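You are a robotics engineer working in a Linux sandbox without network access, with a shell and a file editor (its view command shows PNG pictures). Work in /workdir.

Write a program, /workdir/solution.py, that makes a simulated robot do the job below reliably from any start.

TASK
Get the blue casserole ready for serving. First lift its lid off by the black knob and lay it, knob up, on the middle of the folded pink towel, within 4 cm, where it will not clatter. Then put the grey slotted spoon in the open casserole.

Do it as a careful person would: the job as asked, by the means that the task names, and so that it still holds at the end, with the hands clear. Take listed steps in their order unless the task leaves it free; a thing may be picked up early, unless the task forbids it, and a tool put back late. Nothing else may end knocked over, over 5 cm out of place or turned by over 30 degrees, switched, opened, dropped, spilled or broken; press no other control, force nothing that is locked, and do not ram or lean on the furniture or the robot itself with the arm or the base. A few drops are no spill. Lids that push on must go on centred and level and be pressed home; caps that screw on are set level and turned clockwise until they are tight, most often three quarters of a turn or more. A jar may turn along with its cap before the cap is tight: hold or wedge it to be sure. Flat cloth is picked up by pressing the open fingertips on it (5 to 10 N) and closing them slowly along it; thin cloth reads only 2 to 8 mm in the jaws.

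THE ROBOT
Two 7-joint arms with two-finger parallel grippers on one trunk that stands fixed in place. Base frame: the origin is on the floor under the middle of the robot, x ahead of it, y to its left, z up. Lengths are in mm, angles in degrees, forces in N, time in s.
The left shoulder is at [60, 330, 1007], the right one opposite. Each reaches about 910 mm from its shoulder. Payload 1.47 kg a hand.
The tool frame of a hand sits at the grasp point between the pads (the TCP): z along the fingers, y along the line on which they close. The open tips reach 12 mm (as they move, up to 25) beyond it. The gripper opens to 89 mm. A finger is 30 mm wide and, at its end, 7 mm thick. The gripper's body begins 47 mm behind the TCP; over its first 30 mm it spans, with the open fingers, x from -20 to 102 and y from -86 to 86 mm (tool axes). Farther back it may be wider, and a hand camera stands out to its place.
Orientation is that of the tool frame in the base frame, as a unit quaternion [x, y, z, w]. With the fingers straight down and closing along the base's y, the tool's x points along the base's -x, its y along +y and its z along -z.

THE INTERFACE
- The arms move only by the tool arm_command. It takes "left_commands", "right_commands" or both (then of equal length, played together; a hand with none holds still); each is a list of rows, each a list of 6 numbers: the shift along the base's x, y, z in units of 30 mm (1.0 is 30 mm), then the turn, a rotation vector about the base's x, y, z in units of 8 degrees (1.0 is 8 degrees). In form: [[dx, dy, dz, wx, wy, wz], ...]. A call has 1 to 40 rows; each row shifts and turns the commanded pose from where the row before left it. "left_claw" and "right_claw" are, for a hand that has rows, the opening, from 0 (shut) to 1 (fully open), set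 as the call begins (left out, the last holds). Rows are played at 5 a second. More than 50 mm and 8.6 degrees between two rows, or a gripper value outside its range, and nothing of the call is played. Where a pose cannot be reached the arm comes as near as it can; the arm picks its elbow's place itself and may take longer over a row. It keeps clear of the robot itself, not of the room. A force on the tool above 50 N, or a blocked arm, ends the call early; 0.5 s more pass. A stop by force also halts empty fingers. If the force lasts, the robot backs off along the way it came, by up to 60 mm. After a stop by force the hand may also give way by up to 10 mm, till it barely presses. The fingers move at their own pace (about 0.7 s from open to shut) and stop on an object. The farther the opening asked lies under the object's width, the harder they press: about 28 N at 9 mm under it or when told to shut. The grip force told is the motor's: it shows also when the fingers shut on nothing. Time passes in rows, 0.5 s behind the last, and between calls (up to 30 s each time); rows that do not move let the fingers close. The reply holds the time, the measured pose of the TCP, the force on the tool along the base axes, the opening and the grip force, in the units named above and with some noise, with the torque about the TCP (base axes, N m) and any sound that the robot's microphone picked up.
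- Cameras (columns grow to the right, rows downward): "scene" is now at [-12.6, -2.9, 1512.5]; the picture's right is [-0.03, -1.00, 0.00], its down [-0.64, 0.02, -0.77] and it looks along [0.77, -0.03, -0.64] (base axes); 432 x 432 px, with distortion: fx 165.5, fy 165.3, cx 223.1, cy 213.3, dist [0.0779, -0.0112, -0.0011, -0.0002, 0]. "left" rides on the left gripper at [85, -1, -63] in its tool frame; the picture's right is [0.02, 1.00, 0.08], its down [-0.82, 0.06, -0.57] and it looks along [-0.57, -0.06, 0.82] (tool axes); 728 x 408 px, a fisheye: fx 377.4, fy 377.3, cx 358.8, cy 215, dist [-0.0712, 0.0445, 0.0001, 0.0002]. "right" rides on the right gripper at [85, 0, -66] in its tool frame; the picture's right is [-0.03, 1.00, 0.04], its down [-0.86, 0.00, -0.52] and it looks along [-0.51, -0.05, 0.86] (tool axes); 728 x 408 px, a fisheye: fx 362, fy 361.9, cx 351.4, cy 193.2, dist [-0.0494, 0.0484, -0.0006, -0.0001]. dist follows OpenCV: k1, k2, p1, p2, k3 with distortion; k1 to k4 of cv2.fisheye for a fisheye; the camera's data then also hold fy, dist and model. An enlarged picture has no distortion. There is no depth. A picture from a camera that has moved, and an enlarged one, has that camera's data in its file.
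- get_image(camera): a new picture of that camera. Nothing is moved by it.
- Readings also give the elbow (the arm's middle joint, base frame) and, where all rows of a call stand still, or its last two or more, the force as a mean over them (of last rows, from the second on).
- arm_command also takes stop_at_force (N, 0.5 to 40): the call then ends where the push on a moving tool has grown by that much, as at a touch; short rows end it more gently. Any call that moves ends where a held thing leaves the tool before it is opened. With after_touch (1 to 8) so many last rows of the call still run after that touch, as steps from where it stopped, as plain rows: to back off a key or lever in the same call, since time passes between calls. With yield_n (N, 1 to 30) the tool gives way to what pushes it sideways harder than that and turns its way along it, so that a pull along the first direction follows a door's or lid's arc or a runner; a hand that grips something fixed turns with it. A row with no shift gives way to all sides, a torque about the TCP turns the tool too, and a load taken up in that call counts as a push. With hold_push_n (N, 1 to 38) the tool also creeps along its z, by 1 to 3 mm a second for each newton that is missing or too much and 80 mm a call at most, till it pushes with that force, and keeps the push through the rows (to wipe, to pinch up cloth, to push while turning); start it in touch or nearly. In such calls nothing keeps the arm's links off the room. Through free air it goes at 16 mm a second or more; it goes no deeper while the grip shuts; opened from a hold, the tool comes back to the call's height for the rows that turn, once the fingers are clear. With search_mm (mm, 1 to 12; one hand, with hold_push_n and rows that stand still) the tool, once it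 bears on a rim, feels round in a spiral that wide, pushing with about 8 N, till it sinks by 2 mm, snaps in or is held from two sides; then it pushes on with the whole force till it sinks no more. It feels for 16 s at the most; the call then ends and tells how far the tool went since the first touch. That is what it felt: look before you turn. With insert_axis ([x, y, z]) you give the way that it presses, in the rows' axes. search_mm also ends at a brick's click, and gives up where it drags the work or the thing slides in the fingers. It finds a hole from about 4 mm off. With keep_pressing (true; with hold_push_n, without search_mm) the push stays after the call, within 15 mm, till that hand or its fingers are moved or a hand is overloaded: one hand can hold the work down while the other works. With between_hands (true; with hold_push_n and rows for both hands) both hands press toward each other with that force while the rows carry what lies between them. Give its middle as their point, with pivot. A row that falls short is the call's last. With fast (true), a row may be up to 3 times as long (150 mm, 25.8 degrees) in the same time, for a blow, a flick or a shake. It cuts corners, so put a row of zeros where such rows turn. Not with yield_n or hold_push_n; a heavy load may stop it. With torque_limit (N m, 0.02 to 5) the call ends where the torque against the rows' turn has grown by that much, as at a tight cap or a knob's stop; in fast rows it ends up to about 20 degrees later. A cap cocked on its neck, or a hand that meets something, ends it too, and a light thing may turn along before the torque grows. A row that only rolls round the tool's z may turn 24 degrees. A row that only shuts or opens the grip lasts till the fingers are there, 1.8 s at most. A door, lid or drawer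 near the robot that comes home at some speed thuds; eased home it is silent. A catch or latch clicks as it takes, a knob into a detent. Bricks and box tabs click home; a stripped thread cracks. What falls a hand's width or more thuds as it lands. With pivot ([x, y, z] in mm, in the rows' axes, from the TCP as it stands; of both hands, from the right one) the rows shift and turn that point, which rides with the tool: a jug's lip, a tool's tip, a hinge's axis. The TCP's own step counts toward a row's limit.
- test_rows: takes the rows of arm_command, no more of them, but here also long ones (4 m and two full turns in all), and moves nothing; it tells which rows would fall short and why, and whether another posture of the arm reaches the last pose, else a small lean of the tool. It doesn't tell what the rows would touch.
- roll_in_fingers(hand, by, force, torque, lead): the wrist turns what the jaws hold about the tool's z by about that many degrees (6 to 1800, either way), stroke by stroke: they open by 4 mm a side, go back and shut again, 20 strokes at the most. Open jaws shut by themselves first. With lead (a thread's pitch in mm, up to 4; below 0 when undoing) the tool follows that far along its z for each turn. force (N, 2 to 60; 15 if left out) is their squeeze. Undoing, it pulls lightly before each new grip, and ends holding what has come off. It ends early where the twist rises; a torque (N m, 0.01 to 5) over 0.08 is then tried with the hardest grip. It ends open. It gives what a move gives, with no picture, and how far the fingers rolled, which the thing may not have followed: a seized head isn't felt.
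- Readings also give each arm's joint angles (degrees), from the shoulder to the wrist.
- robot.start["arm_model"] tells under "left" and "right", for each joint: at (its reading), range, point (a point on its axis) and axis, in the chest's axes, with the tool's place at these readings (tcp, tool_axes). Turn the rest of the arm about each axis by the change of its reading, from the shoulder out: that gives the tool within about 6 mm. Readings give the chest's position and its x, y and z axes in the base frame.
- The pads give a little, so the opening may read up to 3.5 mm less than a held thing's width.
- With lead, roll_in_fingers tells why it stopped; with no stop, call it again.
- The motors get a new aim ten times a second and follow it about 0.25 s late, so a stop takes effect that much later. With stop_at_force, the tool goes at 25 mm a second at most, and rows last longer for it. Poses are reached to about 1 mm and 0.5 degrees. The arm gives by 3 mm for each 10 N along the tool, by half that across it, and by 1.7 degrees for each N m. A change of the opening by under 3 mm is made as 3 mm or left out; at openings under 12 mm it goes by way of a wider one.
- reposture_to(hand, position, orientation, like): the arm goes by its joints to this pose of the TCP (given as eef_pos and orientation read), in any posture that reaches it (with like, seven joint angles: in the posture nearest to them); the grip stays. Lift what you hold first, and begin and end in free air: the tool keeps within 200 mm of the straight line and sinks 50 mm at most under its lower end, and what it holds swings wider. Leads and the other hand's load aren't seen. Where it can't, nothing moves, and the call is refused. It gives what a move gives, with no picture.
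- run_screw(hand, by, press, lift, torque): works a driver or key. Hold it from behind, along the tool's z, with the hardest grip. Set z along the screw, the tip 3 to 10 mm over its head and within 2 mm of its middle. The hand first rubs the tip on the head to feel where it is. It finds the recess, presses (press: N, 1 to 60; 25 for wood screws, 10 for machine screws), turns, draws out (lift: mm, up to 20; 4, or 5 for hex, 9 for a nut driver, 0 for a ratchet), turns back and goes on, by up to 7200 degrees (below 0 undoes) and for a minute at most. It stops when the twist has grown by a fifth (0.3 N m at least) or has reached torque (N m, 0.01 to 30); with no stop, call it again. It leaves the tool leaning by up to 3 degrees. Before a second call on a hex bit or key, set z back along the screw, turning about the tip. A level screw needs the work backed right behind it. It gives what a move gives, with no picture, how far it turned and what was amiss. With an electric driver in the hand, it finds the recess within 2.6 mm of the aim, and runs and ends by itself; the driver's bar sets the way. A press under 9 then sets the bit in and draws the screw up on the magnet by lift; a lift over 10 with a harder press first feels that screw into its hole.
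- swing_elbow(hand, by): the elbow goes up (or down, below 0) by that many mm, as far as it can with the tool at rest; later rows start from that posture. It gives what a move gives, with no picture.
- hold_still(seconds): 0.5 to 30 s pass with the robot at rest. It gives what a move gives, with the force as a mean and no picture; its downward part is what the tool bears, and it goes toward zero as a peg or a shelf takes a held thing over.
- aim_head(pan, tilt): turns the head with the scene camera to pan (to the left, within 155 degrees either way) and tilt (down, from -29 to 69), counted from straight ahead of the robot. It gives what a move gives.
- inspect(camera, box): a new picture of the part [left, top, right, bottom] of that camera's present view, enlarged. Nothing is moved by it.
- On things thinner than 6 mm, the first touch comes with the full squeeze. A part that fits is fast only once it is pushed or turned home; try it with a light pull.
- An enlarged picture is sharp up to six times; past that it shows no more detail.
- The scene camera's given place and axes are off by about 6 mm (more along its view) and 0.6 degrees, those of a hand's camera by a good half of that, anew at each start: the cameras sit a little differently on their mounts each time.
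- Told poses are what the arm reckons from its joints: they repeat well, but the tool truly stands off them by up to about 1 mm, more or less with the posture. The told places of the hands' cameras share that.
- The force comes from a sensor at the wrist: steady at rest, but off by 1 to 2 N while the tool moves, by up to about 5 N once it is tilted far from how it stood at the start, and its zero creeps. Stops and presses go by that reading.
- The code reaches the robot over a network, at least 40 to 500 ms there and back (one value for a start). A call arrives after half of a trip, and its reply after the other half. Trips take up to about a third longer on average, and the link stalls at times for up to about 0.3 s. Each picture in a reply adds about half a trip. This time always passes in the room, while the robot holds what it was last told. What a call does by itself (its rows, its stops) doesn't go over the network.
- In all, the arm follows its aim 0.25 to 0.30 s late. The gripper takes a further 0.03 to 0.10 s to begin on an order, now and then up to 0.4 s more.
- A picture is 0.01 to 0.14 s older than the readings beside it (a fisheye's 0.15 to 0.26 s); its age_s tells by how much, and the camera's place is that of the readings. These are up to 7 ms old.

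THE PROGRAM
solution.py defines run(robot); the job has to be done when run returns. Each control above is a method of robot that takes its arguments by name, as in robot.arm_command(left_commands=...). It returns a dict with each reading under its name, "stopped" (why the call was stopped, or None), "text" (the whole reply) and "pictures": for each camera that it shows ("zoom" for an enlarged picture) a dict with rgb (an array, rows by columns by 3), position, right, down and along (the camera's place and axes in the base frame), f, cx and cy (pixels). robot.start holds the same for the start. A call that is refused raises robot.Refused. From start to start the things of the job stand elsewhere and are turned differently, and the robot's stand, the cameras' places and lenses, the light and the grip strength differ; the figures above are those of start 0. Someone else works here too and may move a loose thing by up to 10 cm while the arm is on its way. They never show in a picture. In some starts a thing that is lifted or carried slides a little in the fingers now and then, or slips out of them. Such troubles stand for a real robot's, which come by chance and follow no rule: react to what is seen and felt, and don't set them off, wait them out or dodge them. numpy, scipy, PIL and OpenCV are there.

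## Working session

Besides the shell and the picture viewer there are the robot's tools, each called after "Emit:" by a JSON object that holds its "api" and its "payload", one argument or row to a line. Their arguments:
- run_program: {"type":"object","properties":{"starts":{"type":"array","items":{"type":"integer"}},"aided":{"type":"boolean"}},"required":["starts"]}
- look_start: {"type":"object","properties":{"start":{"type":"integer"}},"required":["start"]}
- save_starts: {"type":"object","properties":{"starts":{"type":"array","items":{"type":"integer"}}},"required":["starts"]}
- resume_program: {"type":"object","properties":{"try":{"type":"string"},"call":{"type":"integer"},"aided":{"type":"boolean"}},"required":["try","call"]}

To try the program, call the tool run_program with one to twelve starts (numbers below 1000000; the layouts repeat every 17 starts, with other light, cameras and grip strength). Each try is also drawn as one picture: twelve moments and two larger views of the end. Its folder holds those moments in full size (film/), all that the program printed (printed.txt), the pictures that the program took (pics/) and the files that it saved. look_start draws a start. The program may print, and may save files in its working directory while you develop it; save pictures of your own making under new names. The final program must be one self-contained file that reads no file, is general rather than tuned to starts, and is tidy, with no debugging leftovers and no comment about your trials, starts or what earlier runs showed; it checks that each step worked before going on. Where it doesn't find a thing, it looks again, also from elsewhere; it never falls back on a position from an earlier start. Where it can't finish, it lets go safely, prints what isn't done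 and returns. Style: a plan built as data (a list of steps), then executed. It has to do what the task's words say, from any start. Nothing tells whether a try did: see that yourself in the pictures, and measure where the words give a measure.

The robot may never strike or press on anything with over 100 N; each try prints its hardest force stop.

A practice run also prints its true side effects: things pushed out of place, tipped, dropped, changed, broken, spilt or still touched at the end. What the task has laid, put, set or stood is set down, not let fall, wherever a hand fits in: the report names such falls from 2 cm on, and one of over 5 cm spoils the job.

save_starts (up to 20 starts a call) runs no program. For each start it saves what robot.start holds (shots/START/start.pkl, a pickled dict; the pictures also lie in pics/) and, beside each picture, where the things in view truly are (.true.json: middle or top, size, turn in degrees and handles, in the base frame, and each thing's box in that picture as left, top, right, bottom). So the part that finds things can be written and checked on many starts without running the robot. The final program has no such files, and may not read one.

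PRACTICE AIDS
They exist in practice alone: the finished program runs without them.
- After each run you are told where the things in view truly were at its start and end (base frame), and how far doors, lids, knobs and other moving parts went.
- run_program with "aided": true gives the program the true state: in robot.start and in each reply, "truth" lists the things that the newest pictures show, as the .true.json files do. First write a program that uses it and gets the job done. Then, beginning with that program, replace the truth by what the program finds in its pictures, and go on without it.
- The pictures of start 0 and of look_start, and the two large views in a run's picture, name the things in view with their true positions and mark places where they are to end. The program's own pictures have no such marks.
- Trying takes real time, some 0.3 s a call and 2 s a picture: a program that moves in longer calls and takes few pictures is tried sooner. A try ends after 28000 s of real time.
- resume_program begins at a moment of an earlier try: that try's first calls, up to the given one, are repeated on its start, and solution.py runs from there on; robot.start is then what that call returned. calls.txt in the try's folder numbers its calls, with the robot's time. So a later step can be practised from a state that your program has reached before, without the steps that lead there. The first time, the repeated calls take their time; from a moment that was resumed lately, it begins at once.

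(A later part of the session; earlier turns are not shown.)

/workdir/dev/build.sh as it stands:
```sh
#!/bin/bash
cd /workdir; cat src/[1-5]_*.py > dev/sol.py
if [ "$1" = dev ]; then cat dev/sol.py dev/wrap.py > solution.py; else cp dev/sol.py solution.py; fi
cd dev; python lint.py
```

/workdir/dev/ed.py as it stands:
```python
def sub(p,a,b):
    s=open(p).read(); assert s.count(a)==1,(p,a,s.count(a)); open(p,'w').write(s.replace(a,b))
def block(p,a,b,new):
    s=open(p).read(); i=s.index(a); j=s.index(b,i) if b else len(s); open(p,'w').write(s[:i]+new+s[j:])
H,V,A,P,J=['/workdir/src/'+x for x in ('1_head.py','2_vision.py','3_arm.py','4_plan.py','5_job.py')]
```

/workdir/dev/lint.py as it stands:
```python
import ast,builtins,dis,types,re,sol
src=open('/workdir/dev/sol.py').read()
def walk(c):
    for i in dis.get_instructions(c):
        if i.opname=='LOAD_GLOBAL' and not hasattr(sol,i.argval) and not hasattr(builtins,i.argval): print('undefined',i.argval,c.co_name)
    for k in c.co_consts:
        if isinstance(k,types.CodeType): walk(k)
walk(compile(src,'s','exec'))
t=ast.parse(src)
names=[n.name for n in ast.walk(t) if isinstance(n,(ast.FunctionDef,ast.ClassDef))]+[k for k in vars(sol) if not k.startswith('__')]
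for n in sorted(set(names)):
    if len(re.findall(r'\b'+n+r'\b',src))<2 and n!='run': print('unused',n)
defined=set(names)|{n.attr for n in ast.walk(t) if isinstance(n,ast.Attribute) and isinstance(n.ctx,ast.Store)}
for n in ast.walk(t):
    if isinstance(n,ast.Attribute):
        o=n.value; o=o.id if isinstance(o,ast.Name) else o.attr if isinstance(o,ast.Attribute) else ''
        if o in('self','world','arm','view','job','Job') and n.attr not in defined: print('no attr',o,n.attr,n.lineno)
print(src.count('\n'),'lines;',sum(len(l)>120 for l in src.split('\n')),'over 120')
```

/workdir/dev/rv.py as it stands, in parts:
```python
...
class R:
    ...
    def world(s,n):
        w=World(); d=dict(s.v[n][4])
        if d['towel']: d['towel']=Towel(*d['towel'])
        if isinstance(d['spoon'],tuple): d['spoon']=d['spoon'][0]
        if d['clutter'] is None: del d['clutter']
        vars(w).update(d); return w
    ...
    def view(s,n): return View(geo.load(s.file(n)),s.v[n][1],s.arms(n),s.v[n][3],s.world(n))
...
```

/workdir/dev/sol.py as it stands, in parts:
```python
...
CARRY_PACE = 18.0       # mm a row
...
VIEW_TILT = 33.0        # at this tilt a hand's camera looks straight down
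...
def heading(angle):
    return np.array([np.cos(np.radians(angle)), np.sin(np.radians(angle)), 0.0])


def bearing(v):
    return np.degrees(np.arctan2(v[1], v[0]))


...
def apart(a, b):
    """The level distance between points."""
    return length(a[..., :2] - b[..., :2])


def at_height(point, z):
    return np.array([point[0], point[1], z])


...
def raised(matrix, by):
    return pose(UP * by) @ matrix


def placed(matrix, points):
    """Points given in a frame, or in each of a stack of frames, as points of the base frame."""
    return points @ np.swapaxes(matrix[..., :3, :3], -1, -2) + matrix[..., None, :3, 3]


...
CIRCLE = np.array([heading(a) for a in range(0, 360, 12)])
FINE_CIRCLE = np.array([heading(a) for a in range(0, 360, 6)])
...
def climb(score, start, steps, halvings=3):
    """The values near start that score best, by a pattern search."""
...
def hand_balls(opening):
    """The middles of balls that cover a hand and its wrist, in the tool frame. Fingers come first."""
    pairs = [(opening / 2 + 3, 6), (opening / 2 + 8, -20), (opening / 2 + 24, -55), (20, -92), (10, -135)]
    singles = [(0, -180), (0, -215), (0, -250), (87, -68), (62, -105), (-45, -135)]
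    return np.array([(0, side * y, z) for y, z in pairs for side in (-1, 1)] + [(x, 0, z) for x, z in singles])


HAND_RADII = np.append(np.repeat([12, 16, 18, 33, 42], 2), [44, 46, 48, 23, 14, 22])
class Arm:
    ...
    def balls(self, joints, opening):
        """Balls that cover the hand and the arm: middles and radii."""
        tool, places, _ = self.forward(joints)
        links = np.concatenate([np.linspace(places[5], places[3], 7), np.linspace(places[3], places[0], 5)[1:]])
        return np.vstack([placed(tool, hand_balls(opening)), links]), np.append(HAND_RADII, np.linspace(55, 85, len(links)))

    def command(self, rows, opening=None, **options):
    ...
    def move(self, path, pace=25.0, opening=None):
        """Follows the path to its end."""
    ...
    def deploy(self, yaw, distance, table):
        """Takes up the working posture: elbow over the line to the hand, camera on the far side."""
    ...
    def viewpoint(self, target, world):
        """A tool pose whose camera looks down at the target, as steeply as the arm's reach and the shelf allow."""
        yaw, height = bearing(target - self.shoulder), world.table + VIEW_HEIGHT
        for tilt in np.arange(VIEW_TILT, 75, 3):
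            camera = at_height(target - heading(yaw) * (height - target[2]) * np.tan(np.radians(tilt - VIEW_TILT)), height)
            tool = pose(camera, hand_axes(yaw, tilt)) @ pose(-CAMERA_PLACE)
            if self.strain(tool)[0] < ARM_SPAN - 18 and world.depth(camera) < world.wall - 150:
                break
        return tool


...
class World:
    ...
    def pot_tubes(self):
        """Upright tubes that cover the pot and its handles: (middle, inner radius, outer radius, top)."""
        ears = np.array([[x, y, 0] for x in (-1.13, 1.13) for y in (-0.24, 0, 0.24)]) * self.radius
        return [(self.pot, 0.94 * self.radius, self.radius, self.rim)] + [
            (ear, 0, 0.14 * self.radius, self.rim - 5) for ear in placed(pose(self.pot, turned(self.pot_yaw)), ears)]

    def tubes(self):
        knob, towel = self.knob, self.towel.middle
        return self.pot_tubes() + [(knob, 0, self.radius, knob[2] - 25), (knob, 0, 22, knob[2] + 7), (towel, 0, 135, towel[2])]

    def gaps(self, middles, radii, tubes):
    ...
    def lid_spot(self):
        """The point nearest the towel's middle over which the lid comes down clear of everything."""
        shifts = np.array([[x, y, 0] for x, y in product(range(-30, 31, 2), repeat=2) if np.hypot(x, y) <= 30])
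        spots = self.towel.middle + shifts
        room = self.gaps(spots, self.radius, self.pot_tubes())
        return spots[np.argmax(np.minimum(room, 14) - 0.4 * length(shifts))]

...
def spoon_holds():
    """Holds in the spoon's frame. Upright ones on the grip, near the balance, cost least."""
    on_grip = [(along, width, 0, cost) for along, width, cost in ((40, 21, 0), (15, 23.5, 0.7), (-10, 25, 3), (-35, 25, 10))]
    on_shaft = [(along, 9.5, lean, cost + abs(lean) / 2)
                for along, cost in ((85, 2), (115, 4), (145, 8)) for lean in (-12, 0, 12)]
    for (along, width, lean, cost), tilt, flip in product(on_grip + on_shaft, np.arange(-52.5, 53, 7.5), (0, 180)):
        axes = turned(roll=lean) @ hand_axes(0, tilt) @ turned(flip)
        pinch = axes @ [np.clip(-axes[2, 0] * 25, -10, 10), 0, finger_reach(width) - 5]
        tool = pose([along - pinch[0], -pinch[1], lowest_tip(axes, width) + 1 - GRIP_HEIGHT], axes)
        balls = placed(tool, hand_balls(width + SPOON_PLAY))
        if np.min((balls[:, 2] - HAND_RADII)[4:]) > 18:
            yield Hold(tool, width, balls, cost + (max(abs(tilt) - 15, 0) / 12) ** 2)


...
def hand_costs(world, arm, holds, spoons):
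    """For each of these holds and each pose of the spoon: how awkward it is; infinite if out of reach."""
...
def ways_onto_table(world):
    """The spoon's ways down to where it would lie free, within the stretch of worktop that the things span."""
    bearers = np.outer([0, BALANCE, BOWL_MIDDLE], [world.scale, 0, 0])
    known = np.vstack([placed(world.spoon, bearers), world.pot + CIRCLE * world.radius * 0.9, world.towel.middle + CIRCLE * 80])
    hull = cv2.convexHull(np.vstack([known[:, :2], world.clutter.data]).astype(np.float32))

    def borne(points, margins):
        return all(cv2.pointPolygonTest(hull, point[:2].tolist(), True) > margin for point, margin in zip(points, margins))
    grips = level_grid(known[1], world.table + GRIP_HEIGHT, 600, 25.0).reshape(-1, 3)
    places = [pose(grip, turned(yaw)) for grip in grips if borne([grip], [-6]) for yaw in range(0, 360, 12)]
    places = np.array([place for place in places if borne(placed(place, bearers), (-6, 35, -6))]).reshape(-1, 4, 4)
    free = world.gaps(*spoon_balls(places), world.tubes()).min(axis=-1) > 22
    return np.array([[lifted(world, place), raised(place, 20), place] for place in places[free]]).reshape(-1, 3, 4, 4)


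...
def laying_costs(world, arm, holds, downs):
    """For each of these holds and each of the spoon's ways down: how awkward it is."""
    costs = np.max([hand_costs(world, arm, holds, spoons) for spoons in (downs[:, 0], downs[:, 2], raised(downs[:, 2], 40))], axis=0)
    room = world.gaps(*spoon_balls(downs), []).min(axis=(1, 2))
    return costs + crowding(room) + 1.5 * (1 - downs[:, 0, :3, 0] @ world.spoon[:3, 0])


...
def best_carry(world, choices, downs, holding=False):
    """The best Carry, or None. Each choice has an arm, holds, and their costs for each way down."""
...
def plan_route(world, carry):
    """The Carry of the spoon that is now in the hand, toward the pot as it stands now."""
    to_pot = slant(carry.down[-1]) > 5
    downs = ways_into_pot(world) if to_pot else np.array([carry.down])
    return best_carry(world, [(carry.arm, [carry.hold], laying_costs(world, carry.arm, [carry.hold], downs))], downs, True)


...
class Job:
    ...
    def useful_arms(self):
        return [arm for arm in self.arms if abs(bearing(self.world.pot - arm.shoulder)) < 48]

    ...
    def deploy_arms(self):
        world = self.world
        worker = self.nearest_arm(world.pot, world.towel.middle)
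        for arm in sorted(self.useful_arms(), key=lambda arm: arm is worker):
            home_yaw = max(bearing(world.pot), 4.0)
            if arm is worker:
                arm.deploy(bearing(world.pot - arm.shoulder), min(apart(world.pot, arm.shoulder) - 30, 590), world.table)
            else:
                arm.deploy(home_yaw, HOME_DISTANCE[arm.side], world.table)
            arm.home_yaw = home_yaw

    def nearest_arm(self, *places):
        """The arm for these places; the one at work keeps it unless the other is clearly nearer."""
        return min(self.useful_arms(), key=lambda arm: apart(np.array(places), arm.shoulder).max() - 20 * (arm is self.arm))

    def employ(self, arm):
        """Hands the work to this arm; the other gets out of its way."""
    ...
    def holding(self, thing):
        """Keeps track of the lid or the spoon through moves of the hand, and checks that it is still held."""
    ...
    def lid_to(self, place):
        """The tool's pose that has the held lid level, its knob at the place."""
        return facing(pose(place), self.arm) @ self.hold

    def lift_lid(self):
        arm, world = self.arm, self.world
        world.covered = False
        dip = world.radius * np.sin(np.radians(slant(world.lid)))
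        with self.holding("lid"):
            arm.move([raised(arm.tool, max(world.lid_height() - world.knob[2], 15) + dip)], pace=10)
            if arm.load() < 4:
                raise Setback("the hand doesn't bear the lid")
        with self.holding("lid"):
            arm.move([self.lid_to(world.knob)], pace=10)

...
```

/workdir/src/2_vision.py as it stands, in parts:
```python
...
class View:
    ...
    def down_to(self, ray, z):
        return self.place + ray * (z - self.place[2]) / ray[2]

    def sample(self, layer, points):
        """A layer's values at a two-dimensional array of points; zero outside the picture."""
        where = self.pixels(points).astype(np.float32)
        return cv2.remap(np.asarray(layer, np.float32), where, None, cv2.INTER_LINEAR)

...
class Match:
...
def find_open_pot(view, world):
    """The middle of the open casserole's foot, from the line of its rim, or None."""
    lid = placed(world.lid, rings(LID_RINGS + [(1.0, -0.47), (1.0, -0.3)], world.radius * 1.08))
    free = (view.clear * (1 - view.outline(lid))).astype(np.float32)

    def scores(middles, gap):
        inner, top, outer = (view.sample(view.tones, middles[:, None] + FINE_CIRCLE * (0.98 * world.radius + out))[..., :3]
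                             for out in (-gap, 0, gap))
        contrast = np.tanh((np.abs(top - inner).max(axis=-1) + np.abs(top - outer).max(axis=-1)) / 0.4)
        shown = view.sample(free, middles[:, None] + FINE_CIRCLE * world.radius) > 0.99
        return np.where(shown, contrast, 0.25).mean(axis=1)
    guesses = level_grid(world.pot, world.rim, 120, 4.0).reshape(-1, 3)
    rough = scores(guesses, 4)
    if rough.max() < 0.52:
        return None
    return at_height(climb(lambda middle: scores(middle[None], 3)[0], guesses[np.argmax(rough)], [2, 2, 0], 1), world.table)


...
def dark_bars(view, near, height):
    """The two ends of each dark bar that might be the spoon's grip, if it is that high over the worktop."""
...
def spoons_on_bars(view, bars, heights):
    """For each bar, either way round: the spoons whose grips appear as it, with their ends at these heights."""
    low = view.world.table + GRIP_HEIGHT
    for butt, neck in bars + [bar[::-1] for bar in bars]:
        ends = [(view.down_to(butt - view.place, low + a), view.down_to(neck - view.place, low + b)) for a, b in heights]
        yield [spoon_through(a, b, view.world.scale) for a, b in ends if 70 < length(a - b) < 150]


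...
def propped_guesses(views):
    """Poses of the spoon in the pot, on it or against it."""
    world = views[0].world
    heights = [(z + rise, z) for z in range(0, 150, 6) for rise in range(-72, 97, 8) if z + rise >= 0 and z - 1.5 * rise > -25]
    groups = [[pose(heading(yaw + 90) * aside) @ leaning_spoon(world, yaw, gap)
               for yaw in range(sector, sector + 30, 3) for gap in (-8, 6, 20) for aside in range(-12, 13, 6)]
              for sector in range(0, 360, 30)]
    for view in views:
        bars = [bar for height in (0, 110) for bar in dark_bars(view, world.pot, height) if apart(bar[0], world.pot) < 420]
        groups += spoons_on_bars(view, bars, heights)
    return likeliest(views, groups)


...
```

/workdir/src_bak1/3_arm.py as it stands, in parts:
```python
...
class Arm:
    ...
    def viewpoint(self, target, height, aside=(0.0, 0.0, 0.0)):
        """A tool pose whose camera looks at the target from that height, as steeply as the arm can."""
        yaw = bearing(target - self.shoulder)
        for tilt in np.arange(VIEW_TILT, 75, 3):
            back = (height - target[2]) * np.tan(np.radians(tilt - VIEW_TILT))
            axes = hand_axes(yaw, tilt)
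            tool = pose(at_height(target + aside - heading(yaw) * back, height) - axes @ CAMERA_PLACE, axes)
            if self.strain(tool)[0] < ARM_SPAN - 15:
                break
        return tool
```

View /workdir/runs/018_start171/film.png

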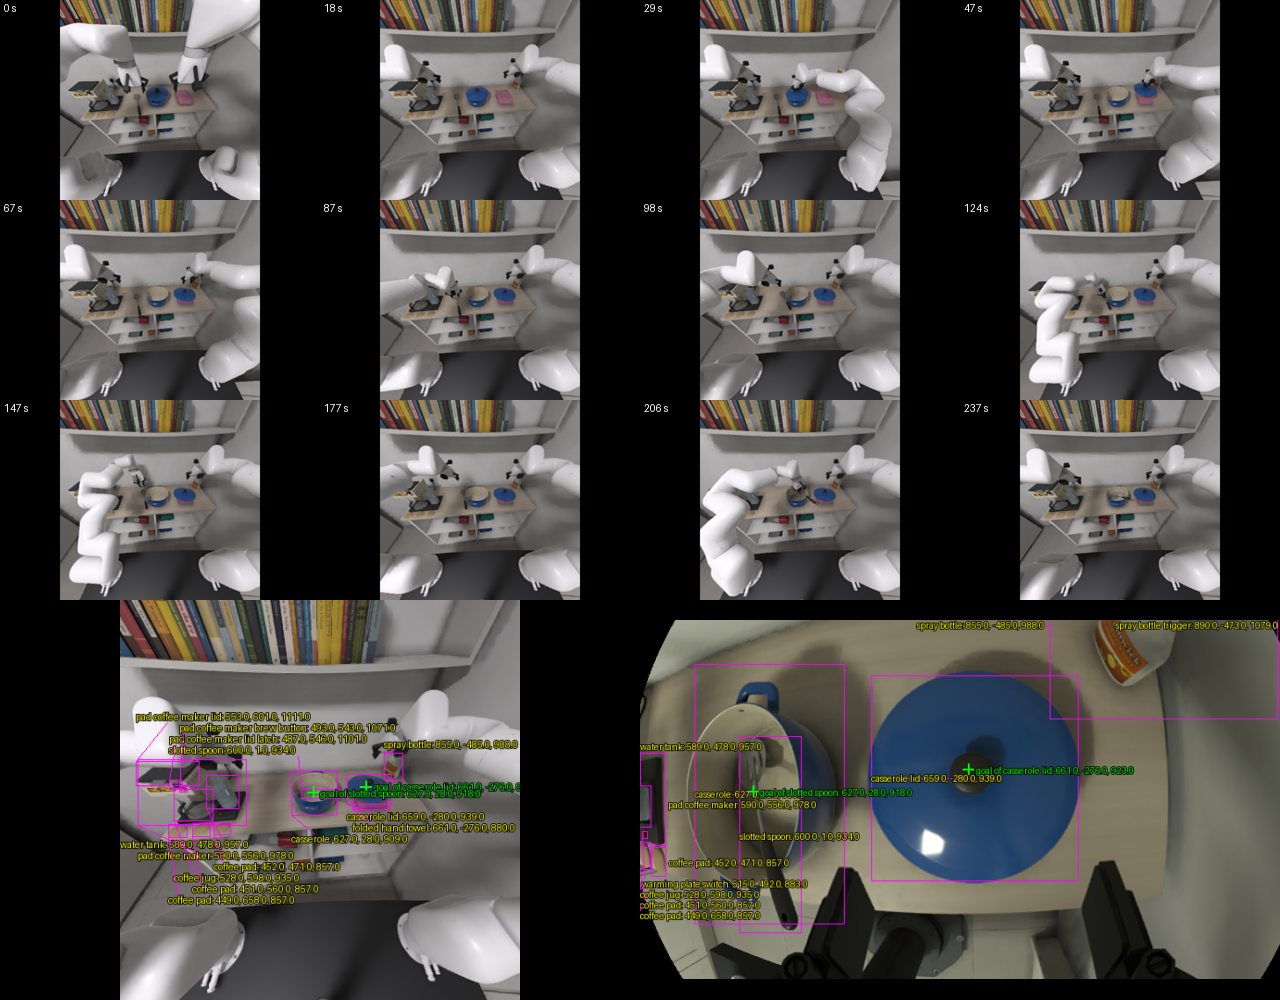

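```bash
cd /workdir && sed -n 176,193p src/2_vision.py && cp -r src src_bak2 && cat > /tmp/e1.py <<'EOF'
import sys; sys.path.insert(0,'/workdir/dev')
from ed import *
sub(V,'''        inner, top, outer = (view.sample(view.tones, middles[:, None] + FINE_CIRCLE * (0.98 * world.radius + out))[..., :3]
''','''        line = middles[:, None] + FINE_CIRCLE * 0.98 * world.radius
        inner, top, outer = (view.sample(view.tones, line + FINE_CIRCLE * out)[..., :3]
''')
sub(V,'''    return at_height(climb(lambda middle: scores(middle[None], 3)[0], guesses[np.argmax(rough)], [2, 2, 0], 1), world.table)
''','''    best = climb(lambda middle: scores(middle[None], 3)[0], guesses[np.argmax(rough)], [2, 2, 0], 1)
    return at_height(best, world.table)
''')
sub(V,'''        ends = [(view.down_to(butt - view.place, low + a), view.down_to(neck - view.place, low + b)) for a, b in heights]
''','''        ends = [(view.down_to(butt - view.place, low + a), view.down_to(neck - view.place, low + b))
                for a, b in heights]
''')
sub(V,'''    heights = [(z + rise, z) for z in range(0, 150, 6) for rise in range(-72, 97, 8) if z + rise >= 0 and z - 1.5 * rise > -25]
''','''    heights = [(z + rise, z) for z in range(0, 150, 6) for rise in range(-72, 97, 8)
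               if z + rise >= 0 and z - 1.5 * rise > -25]
''')
sub(V,'''        bars = [bar for height in (0, 110) for bar in dark_bars(view, world.pot, height) if apart(bar[0], world.pot) < 420]
''','''        bars = [bar for height in (0, 110) for bar in dark_bars(view, world.pot, height)
                if apart(bar[0], world.pot) < 420]
''')
sub(A,'''        return np.vstack([placed(tool, hand_balls(opening)), links]), np.append(HAND_RADII, np.linspace(55, 85, len(links)))
''','''        radii = np.append(HAND_RADII, np.linspace(55, 85, len(links)))
        return np.vstack([placed(tool, hand_balls(opening)), links]), radii
''')
sub(A,'''            camera = at_height(target - heading(yaw) * (height - target[2]) * np.tan(np.radians(tilt - VIEW_TILT)), height)
''','''            back = (height - target[2]) * np.tan(np.radians(tilt - VIEW_TILT))
            camera = at_height(target - heading(yaw) * back, height)
''')
sub(P,'''        knob, towel = self.knob, self.towel.middle
        return self.pot_tubes() + [(knob, 0, self.radius, knob[2] - 25), (knob, 0, 22, knob[2] + 7), (towel, 0, 135, towel[2])]
''','''        """The pot's tubes, and those of the lid, its knob and the towel."""
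        knob, towel = self.knob, self.towel.middle
        return self.pot_tubes() + [
            (knob, 0, self.radius, knob[2] - 25), (knob, 0, 22, knob[2] + 7), (towel, 0, 135, towel[2])]
''')
sub(P,'''    on_grip = [(along, width, 0, cost) for along, width, cost in ((40, 21, 0), (15, 23.5, 0.7), (-10, 25, 3), (-35, 25, 10))]
''','''    on_grip = [(along, width, 0, cost)
               for along, width, cost in ((40, 21, 0), (15, 23.5, 0.7), (-10, 25, 3), (-35, 25, 10))]
''')
sub(P,'''    known = np.vstack([placed(world.spoon, bearers), world.pot + CIRCLE * world.radius * 0.9, world.towel.middle + CIRCLE * 80])
''','''    known = np.vstack([placed(world.spoon, bearers), world.pot + CIRCLE * world.radius * 0.9,
                       world.towel.middle + CIRCLE * 80])
''')
sub(P,'''        return all(cv2.pointPolygonTest(hull, point[:2].tolist(), True) > margin for point, margin in zip(points, margins))
''','''        return all(cv2.pointPolygonTest(hull, point[:2].tolist(), True) > margin
                   for point, margin in zip(points, margins))
''')
sub(P,'''    costs = np.max([hand_costs(world, arm, holds, spoons) for spoons in (downs[:, 0], downs[:, 2], raised(downs[:, 2], 40))], axis=0)
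''','''    stages = downs[:, 0], downs[:, 2], raised(downs[:, 2], 40)
    costs = np.max([hand_costs(world, arm, holds, spoons) for spoons in stages], axis=0)
''')
sub(P,'''    return best_carry(world, [(carry.arm, [carry.hold], laying_costs(world, carry.arm, [carry.hold], downs))], downs, True)
''','''    costs = laying_costs(world, carry.arm, [carry.hold], downs)
    return best_carry(world, [(carry.arm, [carry.hold], costs)], downs, holding=True)
''')
sub(J,'''                arm.deploy(bearing(world.pot - arm.shoulder), min(apart(world.pot, arm.shoulder) - 30, 590), world.table)
''','''                distance = min(apart(world.pot, arm.shoulder) - 30, 590)
                arm.deploy(bearing(world.pot - arm.shoulder), distance, world.table)
''')
sub(J,'''        return min(self.useful_arms(), key=lambda arm: apart(np.array(places), arm.shoulder).max() - 20 * (arm is self.arm))
''','''        return min(self.useful_arms(),
                   key=lambda arm: apart(np.array(places), arm.shoulder).max() - 20 * (arm is self.arm))
''')
sub(J,'''            with self.holding("lid"):
                self.arm.move([self.lid_to(at_height(place, height)) for place in (world.knob, world.lid_spot())], CARRY_PACE)
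''','''            way = [self.lid_to(at_height(place, height)) for place in (world.knob, world.lid_spot())]
            with self.holding("lid"):
                self.arm.move(way, CARRY_PACE)
''')
EOF
python /tmp/e1.py; sed -n 176,196p src/2_vision.py; dev/build.sh
```

```text
def find_open_pot(view, world):
    """The middle of the open casserole's foot, from the line of its rim, or None."""
    lid = placed(world.lid, rings(LID_RINGS + [(1.0, -0.47), (1.0, -0.3)], world.radius * 1.08))
    free = (view.clear * (1 - view.outline(lid))).astype(np.float32)

    def scores(middles, gap):
        inner, top, outer = (view.sample(view.tones, middles[:, None] + FINE_CIRCLE * (0.98 * world.radius + out))[..., :3]
                             for out in (-gap, 0, gap))
        contrast = np.tanh((np.abs(top - inner).max(axis=-1) + np.abs(top - outer).max(axis=-1)) / 0.4)
        shown = view.sample(free, middles[:, None] + FINE_CIRCLE * world.radius) > 0.99
        return np.where(shown, contrast, 0.25).mean(axis=1)
    guesses = level_grid(world.pot, world.rim, 120, 4.0).reshape(-1, 3)
    rough = scores(guesses, 4)
    if rough.max() < 0.52:
        return None
    return at_height(climb(lambda middle: scores(middle[None], 3)[0], guesses[np.argmax(rough)], [2, 2, 0], 1), world.table)


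def find_open_pot(view, world):
    """The middle of the open casserole's foot, from the line of its rim, or None."""
    lid = placed(world.lid, rings(LID_RINGS + [(1.0, -0.47), (1.0, -0.3)], world.radius * 1.08))
    free = (view.clear * (1 - view.outline(lid))).astype(np.float32)

    def scores(middles, gap):
        line = middles[:, None] + FINE_CIRCLE * 0.98 * world.radius
        inner, top, outer = (view.sample(view.tones, line + FINE_CIRCLE * out)[..., :3]
                             for out in (-gap, 0, gap))
        contrast = np.tanh((np.abs(top - inner).max(axis=-1) + np.abs(top - outer).max(axis=-1)) / 0.4)
        shown = view.sample(free, middles[:, None] + FINE_CIRCLE * world.radius) > 0.99
        return np.where(shown, contrast, 0.25).mean(axis=1)
    guesses = level_grid(world.pot, world.rim, 120, 4.0).reshape(-1, 3)
    rough = scores(guesses, 4)
    if rough.max() < 0.52:
        return None
    best = climb(lambda middle: scores(middle[None], 3)[0], guesses[np.argmax(rough)], [2, 2, 0], 1)
    return at_height(best, world.table)


1594 lines; 0 over 120
```

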